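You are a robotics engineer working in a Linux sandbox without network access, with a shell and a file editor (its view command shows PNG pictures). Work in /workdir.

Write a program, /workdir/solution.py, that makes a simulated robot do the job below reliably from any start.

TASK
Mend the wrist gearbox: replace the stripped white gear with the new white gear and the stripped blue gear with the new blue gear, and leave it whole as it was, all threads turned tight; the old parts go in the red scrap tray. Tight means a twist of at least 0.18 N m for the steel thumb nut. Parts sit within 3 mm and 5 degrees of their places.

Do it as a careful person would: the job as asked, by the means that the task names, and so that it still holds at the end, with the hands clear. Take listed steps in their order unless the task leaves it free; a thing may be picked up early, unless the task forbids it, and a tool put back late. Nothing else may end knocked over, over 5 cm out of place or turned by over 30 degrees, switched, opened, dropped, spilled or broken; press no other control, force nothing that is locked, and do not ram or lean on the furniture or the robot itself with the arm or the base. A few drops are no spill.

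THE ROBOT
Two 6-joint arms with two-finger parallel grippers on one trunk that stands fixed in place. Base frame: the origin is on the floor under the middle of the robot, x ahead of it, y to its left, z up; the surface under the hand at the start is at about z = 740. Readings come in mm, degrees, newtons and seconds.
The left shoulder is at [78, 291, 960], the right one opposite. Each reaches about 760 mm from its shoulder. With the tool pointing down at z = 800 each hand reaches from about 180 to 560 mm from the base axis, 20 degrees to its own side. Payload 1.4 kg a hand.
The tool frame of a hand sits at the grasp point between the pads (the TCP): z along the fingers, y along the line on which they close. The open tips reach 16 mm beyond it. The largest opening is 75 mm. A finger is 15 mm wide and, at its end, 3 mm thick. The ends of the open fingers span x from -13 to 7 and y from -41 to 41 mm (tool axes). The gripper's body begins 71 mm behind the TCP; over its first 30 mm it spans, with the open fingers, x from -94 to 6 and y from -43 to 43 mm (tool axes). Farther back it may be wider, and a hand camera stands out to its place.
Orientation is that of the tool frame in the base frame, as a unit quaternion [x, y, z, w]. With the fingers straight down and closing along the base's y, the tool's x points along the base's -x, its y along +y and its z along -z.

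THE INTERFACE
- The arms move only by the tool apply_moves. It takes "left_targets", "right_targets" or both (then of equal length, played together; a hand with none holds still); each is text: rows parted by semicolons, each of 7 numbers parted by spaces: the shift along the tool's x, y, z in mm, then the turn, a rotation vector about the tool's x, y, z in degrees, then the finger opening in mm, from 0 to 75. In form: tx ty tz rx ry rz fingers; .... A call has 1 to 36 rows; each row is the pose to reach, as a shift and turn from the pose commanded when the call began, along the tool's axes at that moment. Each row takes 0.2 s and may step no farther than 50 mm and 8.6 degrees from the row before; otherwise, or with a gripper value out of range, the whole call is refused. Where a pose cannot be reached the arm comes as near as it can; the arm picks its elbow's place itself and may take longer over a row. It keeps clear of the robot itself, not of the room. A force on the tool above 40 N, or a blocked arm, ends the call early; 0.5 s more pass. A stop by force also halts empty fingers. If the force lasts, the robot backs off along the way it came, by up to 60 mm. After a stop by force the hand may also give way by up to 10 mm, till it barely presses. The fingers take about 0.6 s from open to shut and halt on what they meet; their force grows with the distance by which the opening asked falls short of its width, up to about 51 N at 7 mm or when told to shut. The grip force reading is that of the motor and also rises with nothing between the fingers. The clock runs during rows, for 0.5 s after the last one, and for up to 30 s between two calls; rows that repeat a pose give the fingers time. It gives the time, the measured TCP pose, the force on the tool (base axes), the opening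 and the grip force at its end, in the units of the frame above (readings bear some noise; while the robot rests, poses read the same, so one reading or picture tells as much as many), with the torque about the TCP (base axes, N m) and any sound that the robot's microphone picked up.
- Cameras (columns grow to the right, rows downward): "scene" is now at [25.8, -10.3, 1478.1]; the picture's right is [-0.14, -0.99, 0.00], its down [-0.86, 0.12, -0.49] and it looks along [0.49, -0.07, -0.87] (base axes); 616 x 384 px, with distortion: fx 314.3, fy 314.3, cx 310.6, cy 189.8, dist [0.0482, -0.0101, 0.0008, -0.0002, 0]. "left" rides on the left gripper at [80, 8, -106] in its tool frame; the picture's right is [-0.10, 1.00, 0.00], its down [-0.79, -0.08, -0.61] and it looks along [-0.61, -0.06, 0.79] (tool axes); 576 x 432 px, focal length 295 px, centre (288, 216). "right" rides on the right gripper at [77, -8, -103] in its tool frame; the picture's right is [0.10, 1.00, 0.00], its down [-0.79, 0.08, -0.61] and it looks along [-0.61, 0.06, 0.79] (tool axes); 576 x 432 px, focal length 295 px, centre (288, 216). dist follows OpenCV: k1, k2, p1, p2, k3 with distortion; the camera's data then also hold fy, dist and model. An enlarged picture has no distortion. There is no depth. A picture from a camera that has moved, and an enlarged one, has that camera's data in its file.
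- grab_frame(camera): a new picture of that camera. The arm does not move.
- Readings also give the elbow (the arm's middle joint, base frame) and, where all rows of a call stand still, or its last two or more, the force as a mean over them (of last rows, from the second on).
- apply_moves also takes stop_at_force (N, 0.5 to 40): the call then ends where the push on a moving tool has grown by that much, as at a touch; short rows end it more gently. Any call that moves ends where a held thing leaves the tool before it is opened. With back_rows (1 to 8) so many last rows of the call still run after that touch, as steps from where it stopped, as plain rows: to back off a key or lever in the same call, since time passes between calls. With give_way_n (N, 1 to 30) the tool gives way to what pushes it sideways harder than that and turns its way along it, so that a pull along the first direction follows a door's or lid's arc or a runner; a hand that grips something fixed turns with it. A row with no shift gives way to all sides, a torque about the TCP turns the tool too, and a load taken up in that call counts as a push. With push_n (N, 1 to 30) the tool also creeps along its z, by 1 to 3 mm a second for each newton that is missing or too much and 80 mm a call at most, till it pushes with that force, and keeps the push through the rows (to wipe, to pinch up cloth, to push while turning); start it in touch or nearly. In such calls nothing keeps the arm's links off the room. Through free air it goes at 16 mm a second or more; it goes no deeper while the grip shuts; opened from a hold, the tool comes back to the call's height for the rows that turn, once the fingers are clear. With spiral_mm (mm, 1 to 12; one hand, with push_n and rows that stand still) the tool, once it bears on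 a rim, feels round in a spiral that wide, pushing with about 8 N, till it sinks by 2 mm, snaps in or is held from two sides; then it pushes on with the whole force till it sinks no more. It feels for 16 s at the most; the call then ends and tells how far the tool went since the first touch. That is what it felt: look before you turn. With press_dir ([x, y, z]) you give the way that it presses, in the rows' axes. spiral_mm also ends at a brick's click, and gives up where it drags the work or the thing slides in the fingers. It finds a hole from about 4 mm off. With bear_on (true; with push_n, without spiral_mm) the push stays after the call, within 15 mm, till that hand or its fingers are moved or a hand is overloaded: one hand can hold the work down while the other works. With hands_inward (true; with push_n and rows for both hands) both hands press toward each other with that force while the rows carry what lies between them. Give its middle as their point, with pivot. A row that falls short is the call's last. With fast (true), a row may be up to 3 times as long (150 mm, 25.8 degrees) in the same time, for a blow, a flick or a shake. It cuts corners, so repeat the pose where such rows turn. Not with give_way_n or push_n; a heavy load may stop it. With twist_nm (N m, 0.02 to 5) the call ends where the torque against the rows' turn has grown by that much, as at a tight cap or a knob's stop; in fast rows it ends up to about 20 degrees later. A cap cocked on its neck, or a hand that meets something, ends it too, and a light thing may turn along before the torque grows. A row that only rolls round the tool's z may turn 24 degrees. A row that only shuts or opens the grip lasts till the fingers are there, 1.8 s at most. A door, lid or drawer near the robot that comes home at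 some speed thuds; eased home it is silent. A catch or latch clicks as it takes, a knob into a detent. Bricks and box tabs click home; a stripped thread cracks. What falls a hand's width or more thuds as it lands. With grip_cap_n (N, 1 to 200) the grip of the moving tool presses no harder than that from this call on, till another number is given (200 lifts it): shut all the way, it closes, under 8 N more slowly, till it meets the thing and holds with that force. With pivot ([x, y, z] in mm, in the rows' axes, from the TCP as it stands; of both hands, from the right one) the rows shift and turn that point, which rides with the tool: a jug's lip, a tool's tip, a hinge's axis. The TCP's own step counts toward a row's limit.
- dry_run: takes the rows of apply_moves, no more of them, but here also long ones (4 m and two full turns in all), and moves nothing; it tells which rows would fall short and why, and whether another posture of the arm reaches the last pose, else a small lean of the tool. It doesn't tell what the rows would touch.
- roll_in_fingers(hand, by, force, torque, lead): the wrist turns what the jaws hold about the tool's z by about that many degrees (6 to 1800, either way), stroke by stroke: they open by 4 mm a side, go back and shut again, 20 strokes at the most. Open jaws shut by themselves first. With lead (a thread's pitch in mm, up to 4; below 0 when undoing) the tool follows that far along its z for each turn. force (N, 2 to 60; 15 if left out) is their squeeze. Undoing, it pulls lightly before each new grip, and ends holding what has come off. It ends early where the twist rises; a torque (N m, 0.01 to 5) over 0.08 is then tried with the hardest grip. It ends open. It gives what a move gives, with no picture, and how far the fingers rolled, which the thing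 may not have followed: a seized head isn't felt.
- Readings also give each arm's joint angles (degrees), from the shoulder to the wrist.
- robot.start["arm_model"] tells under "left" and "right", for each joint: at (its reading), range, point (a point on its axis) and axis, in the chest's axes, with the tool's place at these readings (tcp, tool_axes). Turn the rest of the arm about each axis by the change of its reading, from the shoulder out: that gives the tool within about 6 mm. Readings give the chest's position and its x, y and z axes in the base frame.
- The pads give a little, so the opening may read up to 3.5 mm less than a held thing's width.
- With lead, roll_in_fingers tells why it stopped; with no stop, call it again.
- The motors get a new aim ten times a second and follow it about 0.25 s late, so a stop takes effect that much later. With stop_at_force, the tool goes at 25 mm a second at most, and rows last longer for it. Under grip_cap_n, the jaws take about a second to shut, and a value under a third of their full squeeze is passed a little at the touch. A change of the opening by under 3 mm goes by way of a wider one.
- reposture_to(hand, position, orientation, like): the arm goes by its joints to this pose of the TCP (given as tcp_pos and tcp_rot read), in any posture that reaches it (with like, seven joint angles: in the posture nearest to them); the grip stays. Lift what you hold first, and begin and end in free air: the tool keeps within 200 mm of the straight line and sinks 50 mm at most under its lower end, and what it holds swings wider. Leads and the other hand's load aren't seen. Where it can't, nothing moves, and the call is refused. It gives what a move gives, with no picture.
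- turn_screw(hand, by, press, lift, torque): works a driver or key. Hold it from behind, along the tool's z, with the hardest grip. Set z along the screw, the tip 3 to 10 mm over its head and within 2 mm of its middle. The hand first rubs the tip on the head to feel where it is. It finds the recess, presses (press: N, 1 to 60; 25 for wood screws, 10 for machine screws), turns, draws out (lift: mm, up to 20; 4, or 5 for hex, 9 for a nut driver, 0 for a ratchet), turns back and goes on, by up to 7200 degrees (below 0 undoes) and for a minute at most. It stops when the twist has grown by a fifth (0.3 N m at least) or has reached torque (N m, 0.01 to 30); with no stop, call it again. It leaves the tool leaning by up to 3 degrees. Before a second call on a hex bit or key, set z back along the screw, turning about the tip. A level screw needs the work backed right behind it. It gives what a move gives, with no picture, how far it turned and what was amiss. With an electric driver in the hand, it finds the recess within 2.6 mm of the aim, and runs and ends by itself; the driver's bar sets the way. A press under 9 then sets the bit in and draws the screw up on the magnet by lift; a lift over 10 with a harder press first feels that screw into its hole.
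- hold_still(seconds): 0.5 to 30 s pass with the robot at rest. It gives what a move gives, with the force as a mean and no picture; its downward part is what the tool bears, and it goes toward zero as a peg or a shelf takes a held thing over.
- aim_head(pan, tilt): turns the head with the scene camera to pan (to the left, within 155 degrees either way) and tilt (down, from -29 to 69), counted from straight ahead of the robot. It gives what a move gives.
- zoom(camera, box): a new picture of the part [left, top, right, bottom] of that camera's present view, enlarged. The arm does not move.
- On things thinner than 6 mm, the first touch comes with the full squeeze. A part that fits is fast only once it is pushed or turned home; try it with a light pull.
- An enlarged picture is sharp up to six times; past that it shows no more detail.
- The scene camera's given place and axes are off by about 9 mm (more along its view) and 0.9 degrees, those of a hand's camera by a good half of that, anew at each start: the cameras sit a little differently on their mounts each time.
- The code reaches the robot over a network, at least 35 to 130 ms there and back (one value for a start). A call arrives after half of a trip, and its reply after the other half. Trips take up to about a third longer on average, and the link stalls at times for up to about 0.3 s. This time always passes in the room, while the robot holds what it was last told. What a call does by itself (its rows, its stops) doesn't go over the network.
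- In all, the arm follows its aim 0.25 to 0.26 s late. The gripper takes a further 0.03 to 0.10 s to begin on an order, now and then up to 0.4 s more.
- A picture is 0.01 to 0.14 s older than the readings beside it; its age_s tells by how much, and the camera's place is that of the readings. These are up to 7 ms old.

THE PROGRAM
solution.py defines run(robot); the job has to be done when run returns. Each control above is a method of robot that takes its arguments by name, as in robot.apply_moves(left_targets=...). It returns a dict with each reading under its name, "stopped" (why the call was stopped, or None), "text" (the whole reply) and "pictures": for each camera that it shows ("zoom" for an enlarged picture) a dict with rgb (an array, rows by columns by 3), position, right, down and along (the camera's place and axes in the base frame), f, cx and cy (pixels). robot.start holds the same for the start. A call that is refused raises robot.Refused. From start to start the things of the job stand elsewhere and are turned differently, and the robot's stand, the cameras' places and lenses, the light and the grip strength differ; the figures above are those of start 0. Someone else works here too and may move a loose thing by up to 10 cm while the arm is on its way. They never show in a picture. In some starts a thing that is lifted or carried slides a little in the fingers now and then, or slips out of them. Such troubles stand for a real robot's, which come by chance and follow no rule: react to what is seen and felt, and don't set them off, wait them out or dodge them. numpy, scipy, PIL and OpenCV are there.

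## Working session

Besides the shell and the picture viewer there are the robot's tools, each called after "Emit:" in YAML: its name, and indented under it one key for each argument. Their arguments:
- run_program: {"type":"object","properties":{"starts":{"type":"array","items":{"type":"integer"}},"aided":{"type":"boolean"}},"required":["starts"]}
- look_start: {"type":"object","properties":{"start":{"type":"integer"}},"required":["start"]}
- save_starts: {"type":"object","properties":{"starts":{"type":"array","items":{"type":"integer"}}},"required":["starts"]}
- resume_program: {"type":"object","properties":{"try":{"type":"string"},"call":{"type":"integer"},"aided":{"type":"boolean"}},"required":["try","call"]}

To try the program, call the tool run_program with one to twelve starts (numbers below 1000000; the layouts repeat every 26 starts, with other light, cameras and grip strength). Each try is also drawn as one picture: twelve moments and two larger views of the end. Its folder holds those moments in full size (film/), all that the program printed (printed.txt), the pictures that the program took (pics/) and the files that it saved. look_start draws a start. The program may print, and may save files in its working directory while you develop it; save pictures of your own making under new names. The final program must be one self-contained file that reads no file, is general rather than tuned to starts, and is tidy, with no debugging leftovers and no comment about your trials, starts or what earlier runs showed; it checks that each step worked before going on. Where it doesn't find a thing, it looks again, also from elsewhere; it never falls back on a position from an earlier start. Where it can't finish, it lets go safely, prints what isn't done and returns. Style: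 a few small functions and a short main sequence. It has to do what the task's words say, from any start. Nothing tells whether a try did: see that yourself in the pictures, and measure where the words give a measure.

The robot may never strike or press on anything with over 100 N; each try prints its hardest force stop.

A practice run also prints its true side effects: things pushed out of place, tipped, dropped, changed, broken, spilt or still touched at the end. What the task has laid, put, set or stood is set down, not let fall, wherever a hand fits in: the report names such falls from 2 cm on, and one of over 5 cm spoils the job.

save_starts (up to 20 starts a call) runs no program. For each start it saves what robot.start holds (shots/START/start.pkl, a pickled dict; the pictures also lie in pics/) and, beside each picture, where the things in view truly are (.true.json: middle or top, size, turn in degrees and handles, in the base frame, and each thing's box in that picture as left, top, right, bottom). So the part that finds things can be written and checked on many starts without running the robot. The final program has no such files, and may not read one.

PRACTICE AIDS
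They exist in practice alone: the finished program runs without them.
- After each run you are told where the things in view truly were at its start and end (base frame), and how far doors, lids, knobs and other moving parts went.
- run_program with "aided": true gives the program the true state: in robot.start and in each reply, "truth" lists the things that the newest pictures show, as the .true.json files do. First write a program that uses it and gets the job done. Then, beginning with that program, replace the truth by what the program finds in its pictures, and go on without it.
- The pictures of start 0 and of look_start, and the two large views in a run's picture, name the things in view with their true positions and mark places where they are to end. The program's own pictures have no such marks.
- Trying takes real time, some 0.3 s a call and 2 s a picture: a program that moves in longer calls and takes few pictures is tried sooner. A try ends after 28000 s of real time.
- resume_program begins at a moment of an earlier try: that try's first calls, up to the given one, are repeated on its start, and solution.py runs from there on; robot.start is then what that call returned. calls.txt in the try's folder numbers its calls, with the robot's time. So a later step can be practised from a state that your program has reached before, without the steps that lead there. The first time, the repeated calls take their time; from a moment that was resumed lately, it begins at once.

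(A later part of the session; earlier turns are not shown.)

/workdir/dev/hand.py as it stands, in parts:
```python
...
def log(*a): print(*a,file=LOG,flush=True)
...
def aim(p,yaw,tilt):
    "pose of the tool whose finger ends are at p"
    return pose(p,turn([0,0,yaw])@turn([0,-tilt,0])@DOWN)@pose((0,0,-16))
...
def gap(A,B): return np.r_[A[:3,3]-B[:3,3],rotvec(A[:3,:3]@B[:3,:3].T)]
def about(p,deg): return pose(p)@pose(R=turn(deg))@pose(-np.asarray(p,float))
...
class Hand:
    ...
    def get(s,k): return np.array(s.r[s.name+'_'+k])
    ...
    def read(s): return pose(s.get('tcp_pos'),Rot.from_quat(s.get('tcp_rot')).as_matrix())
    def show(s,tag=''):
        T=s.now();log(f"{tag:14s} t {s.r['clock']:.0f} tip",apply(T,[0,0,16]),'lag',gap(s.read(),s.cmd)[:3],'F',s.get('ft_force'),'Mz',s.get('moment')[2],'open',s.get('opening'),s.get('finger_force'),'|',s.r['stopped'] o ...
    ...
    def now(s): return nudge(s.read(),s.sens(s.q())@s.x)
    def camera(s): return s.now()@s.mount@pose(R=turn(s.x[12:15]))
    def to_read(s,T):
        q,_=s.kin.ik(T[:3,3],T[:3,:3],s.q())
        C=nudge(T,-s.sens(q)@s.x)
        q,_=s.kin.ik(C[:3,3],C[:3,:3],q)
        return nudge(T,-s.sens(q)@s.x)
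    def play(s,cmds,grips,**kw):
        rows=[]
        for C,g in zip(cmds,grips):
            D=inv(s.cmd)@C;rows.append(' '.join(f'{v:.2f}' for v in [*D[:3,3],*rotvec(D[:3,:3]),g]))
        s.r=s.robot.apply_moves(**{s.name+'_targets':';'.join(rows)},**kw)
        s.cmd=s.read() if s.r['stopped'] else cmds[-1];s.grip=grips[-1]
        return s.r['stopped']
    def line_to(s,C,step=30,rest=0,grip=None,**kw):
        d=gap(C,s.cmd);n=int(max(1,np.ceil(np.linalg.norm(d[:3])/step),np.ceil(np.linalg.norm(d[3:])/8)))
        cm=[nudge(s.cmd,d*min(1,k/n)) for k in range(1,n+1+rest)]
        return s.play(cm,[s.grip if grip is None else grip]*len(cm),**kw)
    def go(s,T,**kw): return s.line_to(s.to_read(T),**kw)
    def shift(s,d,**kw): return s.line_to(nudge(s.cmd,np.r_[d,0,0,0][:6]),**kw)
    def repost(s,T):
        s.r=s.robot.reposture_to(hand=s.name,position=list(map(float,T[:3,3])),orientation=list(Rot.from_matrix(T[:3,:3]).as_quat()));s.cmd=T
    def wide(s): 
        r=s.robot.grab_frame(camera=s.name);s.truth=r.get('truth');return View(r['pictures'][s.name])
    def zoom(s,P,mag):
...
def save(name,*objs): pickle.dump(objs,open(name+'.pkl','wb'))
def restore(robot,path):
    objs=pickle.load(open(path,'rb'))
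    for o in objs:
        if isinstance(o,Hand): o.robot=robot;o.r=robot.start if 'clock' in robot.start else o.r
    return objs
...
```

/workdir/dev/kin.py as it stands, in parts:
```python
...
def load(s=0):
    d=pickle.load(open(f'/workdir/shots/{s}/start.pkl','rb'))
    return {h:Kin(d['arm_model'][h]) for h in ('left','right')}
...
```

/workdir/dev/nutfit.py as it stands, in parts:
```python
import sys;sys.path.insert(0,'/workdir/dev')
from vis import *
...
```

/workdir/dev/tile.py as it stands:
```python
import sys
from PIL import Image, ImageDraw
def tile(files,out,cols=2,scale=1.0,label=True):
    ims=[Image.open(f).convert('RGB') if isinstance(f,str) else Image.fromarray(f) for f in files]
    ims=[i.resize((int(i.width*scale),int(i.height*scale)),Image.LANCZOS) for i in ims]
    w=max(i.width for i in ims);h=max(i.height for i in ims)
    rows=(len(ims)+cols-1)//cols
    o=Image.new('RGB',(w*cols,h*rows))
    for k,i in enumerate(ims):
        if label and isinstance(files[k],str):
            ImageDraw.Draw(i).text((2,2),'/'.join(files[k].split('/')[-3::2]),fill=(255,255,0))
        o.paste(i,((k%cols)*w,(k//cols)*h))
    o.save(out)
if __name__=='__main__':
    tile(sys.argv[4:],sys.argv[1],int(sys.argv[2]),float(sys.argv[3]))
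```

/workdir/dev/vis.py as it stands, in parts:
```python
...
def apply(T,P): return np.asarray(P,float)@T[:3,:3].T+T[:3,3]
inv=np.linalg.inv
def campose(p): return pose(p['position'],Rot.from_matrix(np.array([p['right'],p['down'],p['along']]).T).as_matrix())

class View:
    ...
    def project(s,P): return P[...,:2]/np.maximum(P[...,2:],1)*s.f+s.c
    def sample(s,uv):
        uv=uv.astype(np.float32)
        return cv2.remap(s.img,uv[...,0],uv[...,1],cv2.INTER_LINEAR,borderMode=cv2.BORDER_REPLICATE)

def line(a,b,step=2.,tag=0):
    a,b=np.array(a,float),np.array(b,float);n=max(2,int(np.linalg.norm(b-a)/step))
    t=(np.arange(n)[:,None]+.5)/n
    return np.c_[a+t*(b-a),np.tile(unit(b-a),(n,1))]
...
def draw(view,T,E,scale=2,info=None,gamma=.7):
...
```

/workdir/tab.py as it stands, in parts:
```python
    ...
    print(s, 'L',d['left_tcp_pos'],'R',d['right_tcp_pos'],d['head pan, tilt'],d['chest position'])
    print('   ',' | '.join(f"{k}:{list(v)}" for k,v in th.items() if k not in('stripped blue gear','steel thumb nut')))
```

```bash
cd /workdir; cut -c1-170 runs/015_start0/log.txt | grep -v "^right\|^chest\|^head"; tail -1 runs/015_start0/calls.txt
```

```text
a              t 556 tip [486.9  52.5 862.8] lag [0. 0. 0.] F [ 0.6  0.3 -0.9] Mz 0.0 open 49.7 0.0 | 
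resync         t 557 tip [486.9  52.5 862.5] lag [ 0.  -0.1 -0.3] F [-0.1  0.2 -0.1] Mz -0.01 open 49.7 0.0 | 
0.569704532623291
  see nut0 score 0.69 [388.6 130.3 740. ] lean [-0.4 -0.3]
[([388.0, 128.0, 747.0], -104.0, 0), ([392.0, 82.0, 747.0], -96.0, 0)]
shut           t 566 tip [389.1 129.5 745.4] lag [ 0.5 -0.8 -0.1] F [ 1.1 -1.1  1.7] Mz -0.03 open 24.8 51.1 | 
  see nut1 score 0.69 [490.6 137.4 854. ] lean [-0.8 -0.2]
[([490.0, 135.0, 862.0], -104.0, 0), ([392.0, 82.0, 747.0], -96.0, 0)]
  locate nut2 spread 2.9 score 0.67 moved [-0.3 -0.9  0.2 -0.1 -0.  -0.1] left [-0.4 -0.1 -0.2  0.  -0.2  0. ]
part [490.2 135.  854.5] [([490.0, 135.0, 862.0], -104.0, 0), ([392.0, 82.0, 747.0], -96.0, 0)]
   err [-0.2  1.5  1.7 -0.2 -0.1 -0.2] jlag [ 24.  43. -32.  10.  24.  42.]
   err [-0.3 -0.6 -0.6 -0.1 -0.  -0.2] jlag [ 21.  53. -64.  47.  41.  56.]
   err [ 0.7 -0.9  0.5  0.2  0.   0.2] jlag [ 4. 20.  4. -8.  9. 23.]
   err [-0.2 -0.1 -1.4  0.2  0.   0.2] jlag [ -9.  -1.   8. -10. -22.  -6.]
   err [ 0.1 -0.1 -0.5 -0.2 -0.  -0.1] jlag [ -3.   3. -13.  19.  -5.   6.]
over           t 575 tip [489.1 137.7 848.8] lag [-0.1  0.1  0.3] F [ 1.  -1.1 -0.1] Mz 0.07 open 24.8 50.9 | 
      part [ -0.1  88.1 103.5] [([490.0, 139.0, 851.0], -104.0, 1), ([392.0, 82.0, 747.0], -96.0, 0)]
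down           t 577 tip [489.3 137.9 839. ] lag [0. 0. 0.] F [-3.6  1.3 -0.4] Mz -0.03 open 24.8 50.8 | stopped in row 7 (left hand): the force on the tool changed by as
      part [ 0.1 88.2 93.7] [([490.0, 138.0, 841.0], -104.0, 0), ([392.0, 82.0, 747.0], -96.0, 0)]
turn           t 580 tip [488.6 136.2 839.4] lag [ 5.2 -2.1 -1.6] F [-4.7  0.8 -6.7] Mz -0.05 open 24.7 51.0 | 
      part [-0.8 85.1 94.2] [([490.0, 138.0, 841.0], 167.0, 0), ([392.0, 82.0, 747.0], -96.0, 0)]
pull           t 582 tip [489.4 136.9 839.2] lag [0. 0. 0.] F [ 0.7 -0.4 -1. ] Mz -0.03 open 24.7 51.7 | stopped in row 4 (left hand): the force on the tool changed by as
      part [-0.  85.9 94. ] [([490.0, 138.0, 841.0], 167.0, 0), ([392.0, 82.0, 747.0], -96.0, 0)]
450 581.9 s grab_frame
```

```bash
cd /workdir; cat > solution.py <<'EOF'
import sys,os,time
sys.path.insert(0,'/workdir/dev')
from hand import *
from model import *
def tr(H,n): return [(t['centre'],t['yaw'],t['tilt']) for t in H.truth if n==t['name'] and 'centre' in t]
def run(robot):
    H,G,K=restore(robot,'/workdir/runs/015_start0/s_nut.pkl')
    H.cmd=H.read();name='steel thumb nut'
    def st(tag):
        H.show(tag);H.wide();log('      ',tr(H,name)[:1],H.get('moment'))
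    H.shift([0,0,0],grip=40);H.repost(H.read())
    t=22;y0,y1=35,-75;N=apply(G,[0,88,94.5+6]);a=90
    H.go(aim(N,y0,t));st('start')
    def stroke(a,n=8):
        cm=[H.to_read(aim(N-[0,0,(a+b)/360],y0-b,t)) for b in np.r_[0,np.linspace(0,110,n),110]]
        bk=[H.to_read(aim(N-[0,0,(a+110)/360],y1+b,t)) for b in np.linspace(0,110,6)]
        return cm+bk,[0]*len(cm)+[36]*len(bk)
    for k in range(8):
        t0=time.time()
        c1,g1=stroke(a);c2,g2=stroke(a+110);a+=220
        H.play(c1+c2,g1+g2,fast=True);log(a,time.time()-t0);st('fast')
    for k in range(6):
        H.shift([0,0,0],grip=0);st('shut')
        cm=[H.to_read(aim(N-[0,0,(a+b)/360],y0-b,t)) for b in np.linspace(0,110,15)[1:]]
        s=H.play(cm,[0]*len(cm),twist_nm=.12);st('slow');a+=110
        if s: log(H.r['text']);break
        bk=[H.to_read(aim(N-[0,0,a/360],y1+b,t)) for b in np.linspace(0,110,6)]
        H.play(bk,[36]*6,fast=True)
    save('s_tight',H,G,K)
EOF
```

```text
(no output)
```

Emit:
resume_program:
  try: "runs/015_start0"
  call: 450
  aided: true

```text
start 0: the program ran to its end; ended at 682 s after 39 calls; force stops 0; side effects: gear nut0 is still touched; picture: runs/016_start0/film.png
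truly, at the start (base frame, mm): white gear middle [495.0, 230.0, 759.0], turned -79.0 degrees; blue gear middle [401.0, 212.0, 755.0], turned -150.0 degrees; brass gear middle [490.0, 18.0, 809.0], turned -90.0 degrees; bearing bar middle [490.0, 50.0, 824.0], turned -90.0 degrees; steel thumb nut middle [490.0, 138.0, 835.0], turned -90.0 degrees; steel thumb nut middle [490.0, -38.0, 835.0], turned -90.0 degrees; stripped white gear middle [490.0, 82.0, 800.0], turned -90.0 degrees; stripped blue gear middle [490.0, 50.0, 804.0], turned -90.0 degrees; red scrap tray top [490.0, -240.0, 744.0], turned -90.0 degrees; red scrap tray middle [490.0, -240.0, 754.0], turned -90.0 degrees; leaflet middle [683.0, 128.0, 873.0], turned -99.0 degrees
truly, at the end (base frame, mm): white gear middle [490.0, 82.0, 800.0], turned -79.0 degrees; blue gear middle [490.0, 50.0, 804.0], turned -156.0 degrees; brass gear middle [490.0, 18.0, 809.0], turned -109.0 degrees; bearing bar middle [490.0, 50.0, 824.0], turned -90.0 degrees; steel thumb nut middle [490.0, 138.0, 835.0], turned -114.0 degrees; steel thumb nut middle [392.0, 82.0, 747.0], turned -96.0 degrees; stripped white gear middle [341.0, -129.0, 759.0], turned -110.0 degrees; stripped blue gear middle [398.0, -128.0, 755.0], turned -108.0 degrees; red scrap tray top [490.0, -240.0, 744.0], turned -90.0 degrees; leaflet middle [683.0, 128.0, 873.0], turned -99.0 degrees; red scrap tray middle [490.0, -240.0, 754.0], turned -90.0 degrees
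```

```bash
cd /workdir; cut -c1-250 runs/016_start0/log.txt | grep -v "^right\|^chest\|^head"; tail -1 runs/016_start0/calls.txt
```

```text
start          t 587 tip [490.5 137.8 840.7] lag [ 0.5 -0.2  0.2] F [-4.7  3.4  0.5] Mz -0.01 open 39.8 0.0 | 
       [([490.0, 138.0, 841.0], 167.0, 0)] [-0. -0. -0.]
310 5.495683193206787
fast           t 595 tip [490.6 137.9 839.4] lag [ 0.5 -0.  -0.2] F [-4.6  2.9  0.7] Mz -0.04 open 35.8 0.0 | 
       [([490.0, 138.0, 841.0], -42.0, 0)] [ 0.   0.1 -0. ]
530 5.19708514213562
fast           t 603 tip [490.7 138.3 838.6] lag [ 0.7  0.4 -0.4] F [-4.7  3.1  0.1] Mz -0.05 open 35.6 0.1 | 
       [([490.0, 138.0, 840.0], 108.0, 0)] [-0.1 -0.  -0.1]
750 5.77942156791687
fast           t 611 tip [489.5 138.2 838.3] lag [-0.5  0.2 -0.1] F [-0.3  1.6 -1.1] Mz 0.01 open 35.8 0.0 | 
       [([490.0, 138.0, 839.0], -102.0, 0)] [ 0. -0.  0.]
970 6.093024015426636
fast           t 619 tip [490.1 137.4 836.9] lag [ 0.1 -0.5 -0.9] F [-4.1  1.4 -0.4] Mz -0.04 open 35.8 0.1 | 
       [([490.0, 138.0, 839.0], 42.0, 0)] [ 0. -0. -0.]
1190 5.8239593505859375
fast           t 627 tip [491.2 136.9 838.4] lag [ 1.1 -0.9  1.2] F [-2.9  0.7 -0.4] Mz -0.03 open 35.6 0.1 | 
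       [([490.0, 138.0, 838.0], -169.0, 0)] [ 0. -0. -0.]
1410 6.768635272979736
fast           t 635 tip [489.3 137.8 836.5] lag [-0.7 -0.1 -0.1] F [-4.8  3.3 -0.7] Mz 0.0 open 35.8 0.1 | 
       [([490.0, 138.0, 838.0], -18.0, 0)] [-0.1  0.   0. ]
1630 7.625951051712036
fast           t 643 tip [489.2 138.5 836.6] lag [-0.8  0.6  0.6] F [-4.6  2.7  0.4] Mz -0.04 open 35.8 0.1 | 
       [([490.0, 138.0, 837.0], 135.0, 0)] [ 0. -0. -0.]
1850 8.193795442581177
fast           t 652 tip [489.6 137.8 835.2] lag [-0.4 -0.1 -0.1] F [ 0.2  0.4 -0.4] Mz -0.05 open 36.4 0.1 | 
       [([490.0, 138.0, 837.0], -84.0, 0)] [ 0.   0.  -0.1]
shut           t 653 tip [489.8 137.8 835.4] lag [-0.2 -0.1  0.1] F [-0.5 -0.9 -0.2] Mz -0.01 open 24.8 50.9 | 
       [([490.0, 138.0, 837.0], -84.0, 0)] [-0.  0. -0.]
slow           t 658 tip [490.2 137.1 834.7] lag [ 0.2 -0.9 -0.4] F [-6.4  1.  -0.8] Mz 0.05 open 24.8 51.0 | 
       [([490.0, 138.0, 836.0], 167.0, 0)] [ 0.  -0.3  0.1]
shut           t 661 tip [490.  137.7 834.9] lag [ 0.  -0.3 -0.1] F [-1.7  1.   1.3] Mz 0.03 open 24.5 51.0 | 
       [([490.0, 138.0, 836.0], 167.0, 0)] [0.2 0.3 0. ]
slow           t 666 tip [490.  137.3 834.4] lag [ 0.  -0.7 -0.4] F [-7.4  0.  -0.4] Mz 0.03 open 24.5 51.6 | 
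       [([490.0, 138.0, 836.0], 57.0, 0)] [ 0.1 -0.4  0. ]
shut           t 669 tip [489.7 137.6 834.8] lag [-0.3 -0.4  0.1] F [-0.7  0.7  2.5] Mz 0.02 open 24.7 51.0 | 
       [([490.0, 138.0, 836.0], 57.0, 0)] [-0. -0.  0.]
slow           t 673 tip [489.8 137.1 834.3] lag [-0.2 -1.  -0.2] F [-2.   0.8  1.6] Mz -0.07 open 24.5 51.2 | 
       [([490.0, 138.0, 836.0], -53.0, 0)] [ 0.1  0.  -0.1]
shut           t 676 tip [490.6 138.6 834.4] lag [ 0.6  0.6 -0. ] F [ 0.2 -0.4  1. ] Mz -0.01 open 24.8 51.2 | 
       [([490.0, 138.0, 836.0], -53.0, 0)] [-0.1  0.  -0. ]
slow           t 682 tip [491.1 137.5 834.3] lag [0. 0. 0.] F [-1.3  0.6 -0.4] Mz -0.04 open 24.8 51.0 | stopped in row 9 (left hand): the torque grew by the amount asked; the commanded pose is now the measured one
       [([490.0, 138.0, 835.0], -114.0, 0)] [ 0.1 -0.2 -0. ]
clock: 681.5
left_tcp_pos: [488.8, 136.4, 850.4]
left_tcp_rot: [0.22, 0.955, -0.025, 0.198]
left_ft_force: [-1.3, 0.6, -0.4]
left_moment: [0.14, -0.19, -0.04]
left_opening: 24.8
left_finger_force: 51.0
left_joint angles: [21.5, 34.5, 0.0, 89.9, 32.6, 90.5, -4.5]
left_elbow: [217.9, 238.1, 1178.0]
left joints allow a turn about the tool's z of: [110.0, -120.0]
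stopped in row 9 (left hand): the torque grew by the amount asked; the commanded pose is now the measured one
489 681.6 s grab_frame
```

```bash
cd /workdir; cat > solution.py <<'EOF'
import sys,os,time
sys.path.insert(0,'/workdir/dev')
from hand import *
from model import *
def tr(H,n): return [(t['centre'],t['yaw'],t['tilt']) for t in H.truth if n==t['name'] and 'centre' in t]
def run(robot):
    H,G,K=restore(robot,'/workdir/runs/016_start0/s_tight.pkl')
    H.cmd=H.read();name='steel thumb nut'
    N=apply(G,[0,88,94.5]);piv=apply(inv(H.now()),N);R0=H.read()
    for k in range(24):
        H.line_to(about(apply(H.cmd,piv),[0,0,-2.5])@H.cmd,rest=2);H.wide()
        log('cmd %.1f read %.1f'%(-2.5*(k+1),gap(H.read(),R0)[5]),np.round(H.get('moment')*100),H.get('ft_force'),tr(H,name)[:1],H.r['stopped'],[(k,v) for k,v in H.r.items() if not k.startswith(('left','right','chest','head','text','pict','truth','clock','stopped'))])
    log(H.r['text'])
EOF
```

```text
(no output)
```

Emit:
resume_program:
  try: "runs/016_start0"
  call: 489
  aided: true

```text
start 0: the program ran to its end; ended at 714 s after 48 calls; force stops 0; side effects: gear nut0 is still touched; picture: runs/017_start0/film.png
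truly, at the start (base frame, mm): white gear middle [495.0, 230.0, 759.0], turned -79.0 degrees; blue gear middle [401.0, 212.0, 755.0], turned -150.0 degrees; brass gear middle [490.0, 18.0, 809.0], turned -90.0 degrees; bearing bar middle [490.0, 50.0, 824.0], turned -90.0 degrees; steel thumb nut middle [490.0, 138.0, 835.0], turned -90.0 degrees; steel thumb nut middle [490.0, -38.0, 835.0], turned -90.0 degrees; stripped white gear middle [490.0, 82.0, 800.0], turned -90.0 degrees; stripped blue gear middle [490.0, 50.0, 804.0], turned -90.0 degrees; red scrap tray top [490.0, -240.0, 744.0], turned -90.0 degrees; red scrap tray middle [490.0, -240.0, 754.0], turned -90.0 degrees; leaflet middle [683.0, 128.0, 873.0], turned -99.0 degrees
truly, at the end (base frame, mm): white gear middle [490.0, 82.0, 800.0], turned -79.0 degrees; blue gear middle [490.0, 50.0, 804.0], turned -156.0 degrees; brass gear middle [490.0, 18.0, 809.0], turned -109.0 degrees; bearing bar middle [490.0, 50.0, 824.0], turned -90.0 degrees; steel thumb nut middle [490.0, 138.0, 835.0], turned -149.0 degrees; steel thumb nut middle [392.0, 82.0, 747.0], turned -96.0 degrees; stripped white gear middle [341.0, -129.0, 759.0], turned -110.0 degrees; stripped blue gear middle [398.0, -128.0, 755.0], turned -108.0 degrees; red scrap tray top [490.0, -240.0, 744.0], turned -90.0 degrees; leaflet middle [683.0, 128.0, 873.0], turned -99.0 degrees; red scrap tray middle [490.0, -240.0, 754.0], turned -90.0 degrees
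```

```bash
cd /workdir; cut -c1-250 runs/017_start0/log.txt | grep -v "^right\|^chest\|^head"; tail -1 runs/017_start0/calls.txt
```

```text
cmd -2.5 read -1.2 [ 6.  1. 13.] [ 0.7 -1.3  0.2] [([490.0, 138.0, 835.0], -115.0, 0)] None []
cmd -5.0 read -3.6 [18. -4. 18.] [ 0.  -0.3  0.7] [([490.0, 138.0, 835.0], -118.0, 0)] None []
cmd -7.5 read -5.6 [14.  1. 20.] [-1.  -1.3 -0.6] [([490.0, 138.0, 835.0], -120.0, 0)] None []
cmd -10.0 read -8.1 [15. -2. 18.] [ 3.3 -3.   0.6] [([490.0, 138.0, 835.0], -122.0, 0)] None []
cmd -12.5 read -10.6 [13.  0. 24.] [ 3.7 -2.4  0.1] [([490.0, 138.0, 835.0], -124.0, 0)] None []
cmd -15.0 read -12.9 [17. -5. 22.] [ 0.6 -2.2  1.5] [([490.0, 138.0, 835.0], -127.0, 0)] None []
cmd -17.5 read -15.2 [21. -9. 28.] [-1.9 -0.3  0.1] [([490.0, 138.0, 835.0], -129.0, 0)] None []
cmd -20.0 read -17.7 [23. -9. 30.] [-3.2  0.  -0.2] [([490.0, 138.0, 835.0], -131.0, 0)] None []
cmd -22.5 read -20.0 [21. -6. 36.] [-3.9 -1.6 -0.1] [([490.0, 138.0, 835.0], -133.0, 0)] None []
cmd -25.0 read -22.1 [21. -4. 40.] [-2.4 -2.   0.7] [([490.0, 138.0, 835.0], -135.0, 0)] None []
cmd -27.5 read -24.2 [12.  0. 42.] [-3.7 -0.6 -0.2] [([490.0, 138.0, 835.0], -137.0, 0)] None []
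cmd -30.0 read -26.8 [12. -5. 44.] [-2.6 -0.7  0.7] [([490.0, 138.0, 835.0], -138.0, 0)] None []
cmd -32.5 read -29.5 [13.  0. 37.] [ 2.5 -2.1 -0.4] [([490.0, 138.0, 835.0], -138.0, 0)] None []
cmd -35.0 read -32.4 [ 8. -5. 28.] [-2.  -0.3 -1. ] [([490.0, 138.0, 835.0], -139.0, 0)] None []
cmd -37.5 read -35.3 [  9. -11.  29.] [-2.3 -0.8 -0.1] [([490.0, 138.0, 835.0], -139.0, 0)] None []
cmd -40.0 read -37.4 [16.  2. 27.] [-3.4 -1.2 -0.2] [([490.0, 138.0, 835.0], -139.0, 0)] None []
cmd -42.5 read -39.6 [ 7. 10. 37.] [-1.6 -0.5  0.2] [([490.0, 138.0, 835.0], -140.0, 0)] None []
cmd -45.0 read -41.9 [21. 10. 47.] [ 3.2 -3.  -0.3] [([490.0, 138.0, 835.0], -141.0, 0)] None []
cmd -47.5 read -44.4 [20. -2. 50.] [-3.7 -1.  -0.6] [([490.0, 138.0, 835.0], -142.0, 0)] None []
cmd -50.0 read -46.3 [20. -6. 54.] [-2.9 -2.6  0.4] [([490.0, 138.0, 835.0], -144.0, 0)] None []
cmd -52.5 read -48.7 [14.  0. 62.] [-2.7 -2.6  0. ] [([490.0, 138.0, 835.0], -146.0, 0)] None []
cmd -55.0 read -51.2 [21.  9. 60.] [-1.4 -1.4 -0.5] [([490.0, 138.0, 835.0], -148.0, 0)] None []
cmd -57.5 read -53.4 [10. 17. 63.] [ 0.4 -2.6  0.1] [([490.0, 138.0, 835.0], -148.0, 0)] None []
cmd -60.0 read -55.9 [19. 23. 59.] [ 2.4 -2.6 -0.7] [([490.0, 138.0, 835.0], -149.0, 0)] None []
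clock: 713.8
left_tcp_pos: [492.2, 137.9, 849.5]
left_tcp_rot: [0.641, 0.741, -0.121, 0.159]
left_ft_force: [2.4, -2.6, -0.7]
left_mean force: [1.52, -2.29, 0.29]
left_moment: [0.19, 0.23, 0.59]
left_opening: 24.5
left_finger_force: 50.8
left_joint angles: [18.1, 39.8, 0.0, 80.2, 48.0, 70.1, -61.6]
left_elbow: [240.2, 241.3, 1162.8]
left joints allow a turn about the tool's z of: [50.0, -190.0]
537 713.9 s grab_frame
```

```bash
cd /workdir; cat > solution.py <<'EOF'
import sys,os,time
sys.path.insert(0,'/workdir/dev')
from hand import *
from model import *
def run(robot):
    for h,s in(('left',1),('right',-1)):
        robot.reposture_to(hand=h,position=[230,470*s,960],orientation=[0,1,0,0])
    robot.aim_head(pan=0,tilt=55)
    r=robot.grab_frame(camera='scene');w=r['pictures']['scene'];C=campose(w);truth=r['truth']
    def zoom(P,half):
        c=apply(inv(C),P);uv=c[:2]/c[2]*w['f']+[w['cx'],w['cy']];hw=half/c[2]*w['f']*np.array([1,384/616])
        b=np.r_[uv-hw,uv+hw].clip(0,[616,384,616,384])
        return robot.zoom(camera='scene',box=[int(v) for v in b])['pictures']['zoom']
    out=dict(wide=w,truth=truth,tiles=[zoom([480,y,740],400) for y in(-280,250)],near={})
    for t in truth:
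        if t['name'] in('white gear','blue gear','bearing bar') and 'centre' in t:
            out['near'][t['name']]=zoom(np.array(t['centre'])-[0,0,30*(t['name']=='bearing bar')],170)
    pickle.dump(out,open('survey.pkl','wb'))
    if abs(truth[0]['centre'][0]-495)<1 and abs(truth[0]['centre'][1]-230)<1:
        L=Hand(robot,'left');R=Hand(robot,'right');L.repost(aim([400,40,860],-10,22));R.repost(aim([330,-150,900],90,52))
        v=[(R.wide(),inv(R.camera())@L.read())]
        L.line_to(aim([400,40,860],-90,22));v+=[(R.wide(),inv(R.camera())@L.read())]
        pickle.dump(v,open('side.pkl','wb'))
EOF
```

```text
(no output)
```

Emit:
run_program:
  starts: [52,53,57,60,62,65,68,69,71,72,74,77]
  aided: true

```text
start 52: the program ran to its end; ended at 11 s after 14 calls; force stops 0; side effects: none; picture: runs/018_start52/film.png
truly, at the start (base frame, mm): white gear middle [495.0, 230.0, 759.0], turned -79.0 degrees; blue gear middle [401.0, 212.0, 755.0], turned -150.0 degrees; brass gear middle [490.0, 18.0, 809.0], turned -90.0 degrees; bearing bar middle [490.0, 50.0, 824.0], turned -90.0 degrees; steel thumb nut middle [490.0, 138.0, 835.0], turned -90.0 degrees; steel thumb nut middle [490.0, -38.0, 835.0], turned -90.0 degrees; stripped white gear middle [490.0, 81.0, 800.0], turned -90.0 degrees; stripped blue gear middle [490.0, 50.0, 804.0], turned -90.0 degrees; red scrap tray top [490.0, -240.0, 744.0], turned -90.0 degrees; red scrap tray middle [490.0, -240.0, 754.0], turned -90.0 degrees; leaflet middle [683.0, 128.0, 873.0], turned -99.0 degrees
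truly, at the end (base frame, mm): white gear middle [495.0, 230.0, 759.0], turned -79.0 degrees; blue gear middle [401.0, 212.0, 755.0], turned -150.0 degrees; brass gear middle [490.0, 18.0, 809.0], turned -90.0 degrees; bearing bar middle [490.0, 50.0, 824.0], turned -90.0 degrees; steel thumb nut middle [490.0, 138.0, 835.0], turned -90.0 degrees; steel thumb nut middle [490.0, -38.0, 835.0], turned -90.0 degrees; stripped white gear middle [490.0, 81.0, 800.0], turned -90.0 degrees; stripped blue gear middle [490.0, 50.0, 804.0], turned -90.0 degrees; red scrap tray top [490.0, -240.0, 744.0], turned -90.0 degrees; red scrap tray middle [490.0, -240.0, 754.0], turned -90.0 degrees; leaflet middle [683.0, 128.0, 873.0], turned -99.0 degrees

start 53: the program ran to its end; ended at 5 s after 9 calls; force stops 0; side effects: none; picture: runs/018_start53/film.png
truly, at the start (base frame, mm): white gear middle [398.0, 24.0, 759.0], turned -134.0 degrees; blue gear middle [575.0, -83.0, 755.0], turned 101.0 degrees; brass gear middle [490.0, -132.0, 809.0], turned -90.0 degrees; bearing bar middle [490.0, -100.0, 824.0], turned -90.0 degrees; steel thumb nut middle [490.0, -12.0, 835.0], turned -90.0 degrees; steel thumb nut middle [490.0, -188.0, 835.0], turned -90.0 degrees; stripped white gear middle [490.0, -69.0, 800.0], turned -90.0 degrees; stripped blue gear middle [490.0, -100.0, 804.0], turned -90.0 degrees; red scrap tray top [490.0, -390.0, 744.0], turned -90.0 degrees; red scrap tray middle [490.0, -390.0, 754.0], turned -90.0 degrees
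truly, at the end (base frame, mm): white gear middle [398.0, 24.0, 759.0], turned -134.0 degrees; blue gear middle [575.0, -83.0, 755.0], turned 101.0 degrees; brass gear middle [490.0, -132.0, 809.0], turned -90.0 degrees; bearing bar middle [490.0, -100.0, 824.0], turned -90.0 degrees; steel thumb nut middle [490.0, -12.0, 835.0], turned -90.0 degrees; steel thumb nut middle [490.0, -188.0, 835.0], turned -90.0 degrees; stripped white gear middle [490.0, -69.0, 800.0], turned -90.0 degrees; stripped blue gear middle [490.0, -100.0, 804.0], turned -90.0 degrees; red scrap tray top [490.0, -390.0, 744.0], turned -90.0 degrees; red scrap tray middle [490.0, -390.0, 754.0], turned -90.0 degrees

start 57: the program ran to its end; ended at 5 s after 9 calls; force stops 0; side effects: none; picture: runs/018_start57/film.png
truly, at the start (base frame, mm): white gear middle [565.0, 20.0, 759.0], turned 180.0 degrees; blue gear middle [433.0, 227.0, 755.0], turned -168.0 degrees; brass gear middle [490.0, -182.0, 809.0], turned -90.0 degrees; bearing bar middle [490.0, -150.0, 824.0], turned -90.0 degrees; steel thumb nut middle [490.0, -62.0, 835.0], turned -90.0 degrees; steel thumb nut middle [490.0, -238.0, 835.0], turned -90.0 degrees; stripped white gear middle [490.0, -119.0, 800.0], turned -90.0 degrees; stripped blue gear middle [490.0, -150.0, 804.0], turned -90.0 degrees; red scrap tray top [490.0, -440.0, 744.0], turned -90.0 degrees; red scrap tray middle [490.0, -440.0, 754.0], turned -90.0 degrees
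truly, at the end (base frame, mm): white gear middle [565.0, 20.0, 759.0], turned 180.0 degrees; blue gear middle [433.0, 227.0, 755.0], turned -168.0 degrees; brass gear middle [490.0, -182.0, 809.0], turned -90.0 degrees; bearing bar middle [490.0, -150.0, 824.0], turned -90.0 degrees; steel thumb nut middle [490.0, -62.0, 835.0], turned -90.0 degrees; steel thumb nut middle [490.0, -238.0, 835.0], turned -90.0 degrees; stripped white gear middle [490.0, -119.0, 800.0], turned -90.0 degrees; stripped blue gear middle [490.0, -150.0, 804.0], turned -90.0 degrees; red scrap tray top [490.0, -440.0, 744.0], turned -90.0 degrees; red scrap tray middle [490.0, -440.0, 754.0], turned -90.0 degrees

start 60: the program ran to its end; ended at 5 s after 9 calls; force stops 0; side effects: none; picture: runs/018_start60/film.png
truly, at the start (base frame, mm): white gear middle [352.0, -94.0, 759.0], turned 135.0 degrees; blue gear middle [416.0, 302.0, 755.0], turned 67.0 degrees; brass gear middle [490.0, -132.0, 809.0], turned -90.0 degrees; bearing bar middle [490.0, -100.0, 824.0], turned -90.0 degrees; steel thumb nut middle [490.0, -12.0, 835.0], turned -90.0 degrees; steel thumb nut middle [490.0, -188.0, 835.0], turned -90.0 degrees; stripped white gear middle [490.0, -69.0, 800.0], turned -90.0 degrees; stripped blue gear middle [490.0, -100.0, 804.0], turned -90.0 degrees; red scrap tray top [490.0, -390.0, 744.0], turned -90.0 degrees; red scrap tray middle [490.0, -390.0, 754.0], turned -90.0 degrees
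truly, at the end (base frame, mm): white gear middle [352.0, -94.0, 759.0], turned 135.0 degrees; blue gear middle [416.0, 302.0, 755.0], turned 67.0 degrees; brass gear middle [490.0, -132.0, 809.0], turned -90.0 degrees; bearing bar middle [490.0, -100.0, 824.0], turned -90.0 degrees; steel thumb nut middle [490.0, -12.0, 835.0], turned -90.0 degrees; steel thumb nut middle [490.0, -188.0, 835.0], turned -90.0 degrees; stripped white gear middle [490.0, -69.0, 800.0], turned -90.0 degrees; stripped blue gear middle [490.0, -100.0, 804.0], turned -90.0 degrees; red scrap tray top [490.0, -390.0, 744.0], turned -90.0 degrees; red scrap tray middle [490.0, -390.0, 754.0], turned -90.0 degrees

start 62: the program ran to its end; ended at 5 s after 9 calls; force stops 0; side effects: none; picture: runs/018_start62/film.png
truly, at the start (base frame, mm): white gear middle [578.0, 236.0, 759.0], turned 122.0 degrees; blue gear middle [484.0, 146.0, 755.0], turned -49.0 degrees; brass gear middle [490.0, -82.0, 809.0], turned -90.0 degrees; bearing bar middle [490.0, -50.0, 824.0], turned -90.0 degrees; steel thumb nut middle [490.0, 38.0, 835.0], turned -90.0 degrees; steel thumb nut middle [490.0, -138.0, 835.0], turned -90.0 degrees; stripped white gear middle [490.0, -19.0, 800.0], turned -90.0 degrees; stripped blue gear middle [490.0, -50.0, 804.0], turned -90.0 degrees; red scrap tray top [490.0, -340.0, 744.0], turned -90.0 degrees; red scrap tray middle [490.0, -340.0, 754.0], turned -90.0 degrees
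truly, at the end (base frame, mm): white gear middle [578.0, 236.0, 759.0], turned 122.0 degrees; blue gear middle [484.0, 146.0, 755.0], turned -49.0 degrees; brass gear middle [490.0, -82.0, 809.0], turned -90.0 degrees; bearing bar middle [490.0, -50.0, 824.0], turned -90.0 degrees; steel thumb nut middle [490.0, 38.0, 835.0], turned -90.0 degrees; steel thumb nut middle [490.0, -138.0, 835.0], turned -90.0 degrees; stripped white gear middle [490.0, -19.0, 800.0], turned -90.0 degrees; stripped blue gear middle [490.0, -50.0, 804.0], turned -90.0 degrees; red scrap tray top [490.0, -340.0, 744.0], turned -90.0 degrees; red scrap tray middle [490.0, -340.0, 754.0], turned -90.0 degrees

start 65: the program ran to its end; ended at 5 s after 9 calls; force stops 0; side effects: none; picture: runs/018_start65/film.png
truly, at the start (base frame, mm): white gear middle [376.0, 135.0, 759.0], turned 57.0 degrees; blue gear middle [424.0, 438.0, 755.0], turned -95.0 degrees; brass gear middle [490.0, 18.0, 809.0], turned -90.0 degrees; bearing bar middle [490.0, 50.0, 824.0], turned -90.0 degrees; steel thumb nut middle [490.0, 138.0, 835.0], turned -90.0 degrees; steel thumb nut middle [490.0, -38.0, 835.0], turned -90.0 degrees; stripped white gear middle [490.0, 81.0, 800.0], turned -90.0 degrees; stripped blue gear middle [490.0, 50.0, 804.0], turned -90.0 degrees; red scrap tray top [490.0, -240.0, 744.0], turned -90.0 degrees; red scrap tray middle [490.0, -240.0, 754.0], turned -90.0 degrees
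truly, at the end (base frame, mm): white gear middle [376.0, 135.0, 759.0], turned 57.0 degrees; blue gear middle [424.0, 438.0, 755.0], turned -95.0 degrees; brass gear middle [490.0, 18.0, 809.0], turned -90.0 degrees; bearing bar middle [490.0, 50.0, 824.0], turned -90.0 degrees; steel thumb nut middle [490.0, 138.0, 835.0], turned -90.0 degrees; steel thumb nut middle [490.0, -38.0, 835.0], turned -90.0 degrees; stripped white gear middle [490.0, 81.0, 800.0], turned -90.0 degrees; stripped blue gear middle [490.0, 50.0, 804.0], turned -90.0 degrees; red scrap tray top [490.0, -240.0, 744.0], turned -90.0 degrees; red scrap tray middle [490.0, -240.0, 754.0], turned -90.0 degrees

start 68: the program ran to its end; ended at 4 s after 9 calls; force stops 0; side effects: none; picture: runs/018_start68/film.png
truly, at the start (base frame, mm): white gear middle [747.0, 54.0, 759.0], turned -3.0 degrees; blue gear middle [638.0, 11.0, 755.0], turned -126.0 degrees; brass gear middle [490.0, -182.0, 809.0], turned -90.0 degrees; bearing bar middle [490.0, -150.0, 824.0], turned -90.0 degrees; steel thumb nut middle [490.0, -62.0, 835.0], turned -90.0 degrees; steel thumb nut middle [490.0, -238.0, 835.0], turned -90.0 degrees; stripped white gear middle [490.0, -119.0, 800.0], turned -90.0 degrees; stripped blue gear middle [490.0, -150.0, 804.0], turned -90.0 degrees; red scrap tray top [490.0, -440.0, 744.0], turned -90.0 degrees; red scrap tray middle [490.0, -440.0, 754.0], turned -90.0 degrees
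truly, at the end (base frame, mm): white gear middle [747.0, 54.0, 759.0], turned -3.0 degrees; blue gear middle [638.0, 11.0, 755.0], turned -126.0 degrees; brass gear middle [490.0, -182.0, 809.0], turned -90.0 degrees; bearing bar middle [490.0, -150.0, 824.0], turned -90.0 degrees; steel thumb nut middle [490.0, -62.0, 835.0], turned -90.0 degrees; steel thumb nut middle [490.0, -238.0, 835.0], turned -90.0 degrees; stripped white gear middle [490.0, -119.0, 800.0], turned -90.0 degrees; stripped blue gear middle [490.0, -150.0, 804.0], turned -90.0 degrees; red scrap tray top [490.0, -440.0, 744.0], turned -90.0 degrees; red scrap tray middle [490.0, -440.0, 754.0], turned -90.0 degrees

start 69: the program ran to its end; ended at 5 s after 9 calls; force stops 0; side effects: none; picture: runs/018_start69/film.png
truly, at the start (base frame, mm): white gear middle [410.0, -33.0, 759.0], turned 103.0 degrees; blue gear middle [592.0, -33.0, 755.0], turned -165.0 degrees; brass gear middle [490.0, -132.0, 809.0], turned -90.0 degrees; bearing bar middle [490.0, -100.0, 824.0], turned -90.0 degrees; steel thumb nut middle [490.0, -12.0, 835.0], turned -90.0 degrees; steel thumb nut middle [490.0, -188.0, 835.0], turned -90.0 degrees; stripped white gear middle [490.0, -69.0, 800.0], turned -90.0 degrees; stripped blue gear middle [490.0, -100.0, 804.0], turned -90.0 degrees; red scrap tray top [490.0, -390.0, 744.0], turned -90.0 degrees; red scrap tray middle [490.0, -390.0, 754.0], turned -90.0 degrees
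truly, at the end (base frame, mm): white gear middle [410.0, -33.0, 759.0], turned 103.0 degrees; blue gear middle [592.0, -33.0, 755.0], turned -165.0 degrees; brass gear middle [490.0, -132.0, 809.0], turned -90.0 degrees; bearing bar middle [490.0, -100.0, 824.0], turned -90.0 degrees; steel thumb nut middle [490.0, -12.0, 835.0], turned -90.0 degrees; steel thumb nut middle [490.0, -188.0, 835.0], turned -90.0 degrees; stripped white gear middle [490.0, -69.0, 800.0], turned -90.0 degrees; stripped blue gear middle [490.0, -100.0, 804.0], turned -90.0 degrees; red scrap tray top [490.0, -390.0, 744.0], turned -90.0 degrees; red scrap tray middle [490.0, -390.0, 754.0], turned -90.0 degrees

start 71: the program ran to its end; ended at 5 s after 9 calls; force stops 0; side effects: none; picture: runs/018_start71/film.png
truly, at the start (base frame, mm): white gear middle [421.0, 277.0, 759.0], turned 98.0 degrees; blue gear middle [599.0, -116.0, 755.0], turned -165.0 degrees; brass gear middle [490.0, -82.0, 809.0], turned -90.0 degrees; bearing bar middle [490.0, -50.0, 824.0], turned -90.0 degrees; steel thumb nut middle [490.0, 38.0, 835.0], turned -90.0 degrees; steel thumb nut middle [490.0, -138.0, 835.0], turned -90.0 degrees; stripped white gear middle [490.0, -19.0, 800.0], turned -90.0 degrees; stripped blue gear middle [490.0, -50.0, 804.0], turned -90.0 degrees; red scrap tray top [490.0, -340.0, 744.0], turned -90.0 degrees; red scrap tray middle [490.0, -340.0, 754.0], turned -90.0 degrees
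truly, at the end (base frame, mm): white gear middle [421.0, 277.0, 759.0], turned 98.0 degrees; blue gear middle [599.0, -116.0, 755.0], turned -165.0 degrees; brass gear middle [490.0, -82.0, 809.0], turned -90.0 degrees; bearing bar middle [490.0, -50.0, 824.0], turned -90.0 degrees; steel thumb nut middle [490.0, 38.0, 835.0], turned -90.0 degrees; steel thumb nut middle [490.0, -138.0, 835.0], turned -90.0 degrees; stripped white gear middle [490.0, -19.0, 800.0], turned -90.0 degrees; stripped blue gear middle [490.0, -50.0, 804.0], turned -90.0 degrees; red scrap tray top [490.0, -340.0, 744.0], turned -90.0 degrees; red scrap tray middle [490.0, -340.0, 754.0], turned -90.0 degrees

start 72: the program ran to its end; ended at 5 s after 9 calls; force stops 0; side effects: none; picture: runs/018_start72/film.png
truly, at the start (base frame, mm): white gear middle [428.0, 125.0, 759.0], turned 53.0 degrees; blue gear middle [348.0, -31.0, 755.0], turned -97.0 degrees; brass gear middle [490.0, -182.0, 809.0], turned -90.0 degrees; bearing bar middle [490.0, -150.0, 824.0], turned -90.0 degrees; steel thumb nut middle [490.0, -62.0, 835.0], turned -90.0 degrees; steel thumb nut middle [490.0, -238.0, 835.0], turned -90.0 degrees; stripped white gear middle [490.0, -119.0, 800.0], turned -90.0 degrees; stripped blue gear middle [490.0, -150.0, 804.0], turned -90.0 degrees; red scrap tray top [490.0, -440.0, 744.0], turned -90.0 degrees; red scrap tray middle [490.0, -440.0, 754.0], turned -90.0 degrees
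truly, at the end (base frame, mm): white gear middle [428.0, 125.0, 759.0], turned 53.0 degrees; blue gear middle [348.0, -31.0, 755.0], turned -97.0 degrees; brass gear middle [490.0, -182.0, 809.0], turned -90.0 degrees; bearing bar middle [490.0, -150.0, 824.0], turned -90.0 degrees; steel thumb nut middle [490.0, -62.0, 835.0], turned -90.0 degrees; steel thumb nut middle [490.0, -238.0, 835.0], turned -90.0 degrees; stripped white gear middle [490.0, -119.0, 800.0], turned -90.0 degrees; stripped blue gear middle [490.0, -150.0, 804.0], turned -90.0 degrees; red scrap tray top [490.0, -440.0, 744.0], turned -90.0 degrees; red scrap tray middle [490.0, -440.0, 754.0], turned -90.0 degrees

start 74: the program ran to its end; ended at 5 s after 9 calls; force stops 0; side effects: none; picture: runs/018_start74/film.png
truly, at the start (base frame, mm): white gear middle [583.0, 217.0, 759.0], turned 102.0 degrees; blue gear middle [575.0, 387.0, 755.0], turned -38.0 degrees; brass gear middle [490.0, 18.0, 809.0], turned -90.0 degrees; bearing bar middle [490.0, 50.0, 824.0], turned -90.0 degrees; steel thumb nut middle [490.0, 138.0, 835.0], turned -90.0 degrees; steel thumb nut middle [490.0, -38.0, 835.0], turned -90.0 degrees; stripped white gear middle [490.0, 81.0, 800.0], turned -90.0 degrees; stripped blue gear middle [490.0, 50.0, 804.0], turned -90.0 degrees; red scrap tray top [490.0, -240.0, 744.0], turned -90.0 degrees; red scrap tray middle [490.0, -240.0, 754.0], turned -90.0 degrees
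truly, at the end (base frame, mm): white gear middle [583.0, 217.0, 759.0], turned 102.0 degrees; blue gear middle [575.0, 387.0, 755.0], turned -38.0 degrees; brass gear middle [490.0, 18.0, 809.0], turned -90.0 degrees; bearing bar middle [490.0, 50.0, 824.0], turned -90.0 degrees; steel thumb nut middle [490.0, 138.0, 835.0], turned -90.0 degrees; steel thumb nut middle [490.0, -38.0, 835.0], turned -90.0 degrees; stripped white gear middle [490.0, 81.0, 800.0], turned -90.0 degrees; stripped blue gear middle [490.0, 50.0, 804.0], turned -90.0 degrees; red scrap tray top [490.0, -240.0, 744.0], turned -90.0 degrees; red scrap tray middle [490.0, -240.0, 754.0], turned -90.0 degrees

start 77: the program ran to its end; ended at 5 s after 9 calls; force stops 0; side effects: none; picture: runs/018_start77/film.png
truly, at the start (base frame, mm): white gear middle [621.0, 284.0, 759.0], turned -72.0 degrees; blue gear middle [337.0, 60.0, 755.0], turned -159.0 degrees; brass gear middle [490.0, 18.0, 809.0], turned -90.0 degrees; bearing bar middle [490.0, 50.0, 824.0], turned -90.0 degrees; steel thumb nut middle [490.0, 138.0, 835.0], turned -90.0 degrees; steel thumb nut middle [490.0, -38.0, 835.0], turned -90.0 degrees; stripped white gear middle [490.0, 81.0, 800.0], turned -90.0 degrees; stripped blue gear middle [490.0, 50.0, 804.0], turned -90.0 degrees; red scrap tray top [490.0, -240.0, 744.0], turned -90.0 degrees; red scrap tray middle [490.0, -240.0, 754.0], turned -90.0 degrees
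truly, at the end (base frame, mm): white gear middle [621.0, 284.0, 759.0], turned -72.0 degrees; blue gear middle [337.0, 60.0, 755.0], turned -159.0 degrees; brass gear middle [490.0, 18.0, 809.0], turned -90.0 degrees; bearing bar middle [490.0, 50.0, 824.0], turned -90.0 degrees; steel thumb nut middle [490.0, 138.0, 835.0], turned -90.0 degrees; steel thumb nut middle [490.0, -38.0, 835.0], turned -90.0 degrees; stripped white gear middle [490.0, 81.0, 800.0], turned -90.0 degrees; stripped blue gear middle [490.0, 50.0, 804.0], turned -90.0 degrees; red scrap tray top [490.0, -240.0, 744.0], turned -90.0 degrees; red scrap tray middle [490.0, -240.0, 754.0], turned -90.0 degrees
```

```bash
cd /workdir; ls -d runs/018*; ls -l --time-style=full-iso runs/018*/survey.pkl | awk '{print $7,$9}'; ls runs/018_start52
```

```text
runs/018_start52
runs/018_start53
runs/018_start57
runs/018_start60
runs/018_start62
runs/018_start65
runs/018_start68
runs/018_start69
runs/018_start71
runs/018_start72
runs/018_start74
runs/018_start77
10:17:56.958396399 runs/018_start52/survey.pkl
10:18:42.374394359 runs/018_start53/survey.pkl
10:18:36.990394601 runs/018_start57/survey.pkl
10:18:40.098394462 runs/018_start60/survey.pkl
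10:17:54.578396506 runs/018_start62/survey.pkl
10:18:19.546395385 runs/018_start65/survey.pkl
10:18:39.686394480 runs/018_start68/survey.pkl
10:18:20.386395347 runs/018_start69/survey.pkl
10:18:20.310898821 runs/018_start71/survey.pkl
10:18:17.758395465 runs/018_start72/survey.pkl
10:17:56.939042134 runs/018_start74/survey.pkl
10:17:56.990778556 runs/018_start77/survey.pkl
calls.txt
film
film.png
log.txt
pics
printed.txt
side.pkl
solution.py
survey.pkl
```

```bash
cd /workdir; cat > dev/rect.py <<'EOF'
import sys;sys.path.insert(0,'/workdir/dev')
from vis import *
from tile import tile
import pickle,glob
ims=[]
X,Y=np.meshgrid(np.arange(860,180,-2.),np.arange(600,-600,-2.),indexing='ij')
for f in sorted(glob.glob('runs/018_*/survey.pkl')):
    d=pickle.load(open(f,'rb'));out=np.zeros(X.shape+(3,),np.uint8)
    for p in d['tiles']:
        v=View(p);uv=v.project(apply(inv(campose(p)),np.dstack([X,Y,0*X+745])));ok=(uv>0).all(2)&(uv<v.size-1).all(2)
        out[ok]=v.sample(uv)[ok]
    ims.append(out)
tile(ims,'/tmp/a.png',3)
ims=[]
for v,T in pickle.load(open('runs/018_start52/side.pkl','rb')):
    E=np.vstack([line((x,0,-260),(x,0,20),4) for x in range(-100,141,20)]+[line((-100,0,z),(140,0,z),4) for z in range(-260,21,20)])
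    ims.append(draw(v,T,E,1.5,gamma=.45))
tile(ims,'/tmp/b.png',2)
EOF
python3 dev/rect.py
```

```text
(no output)
```

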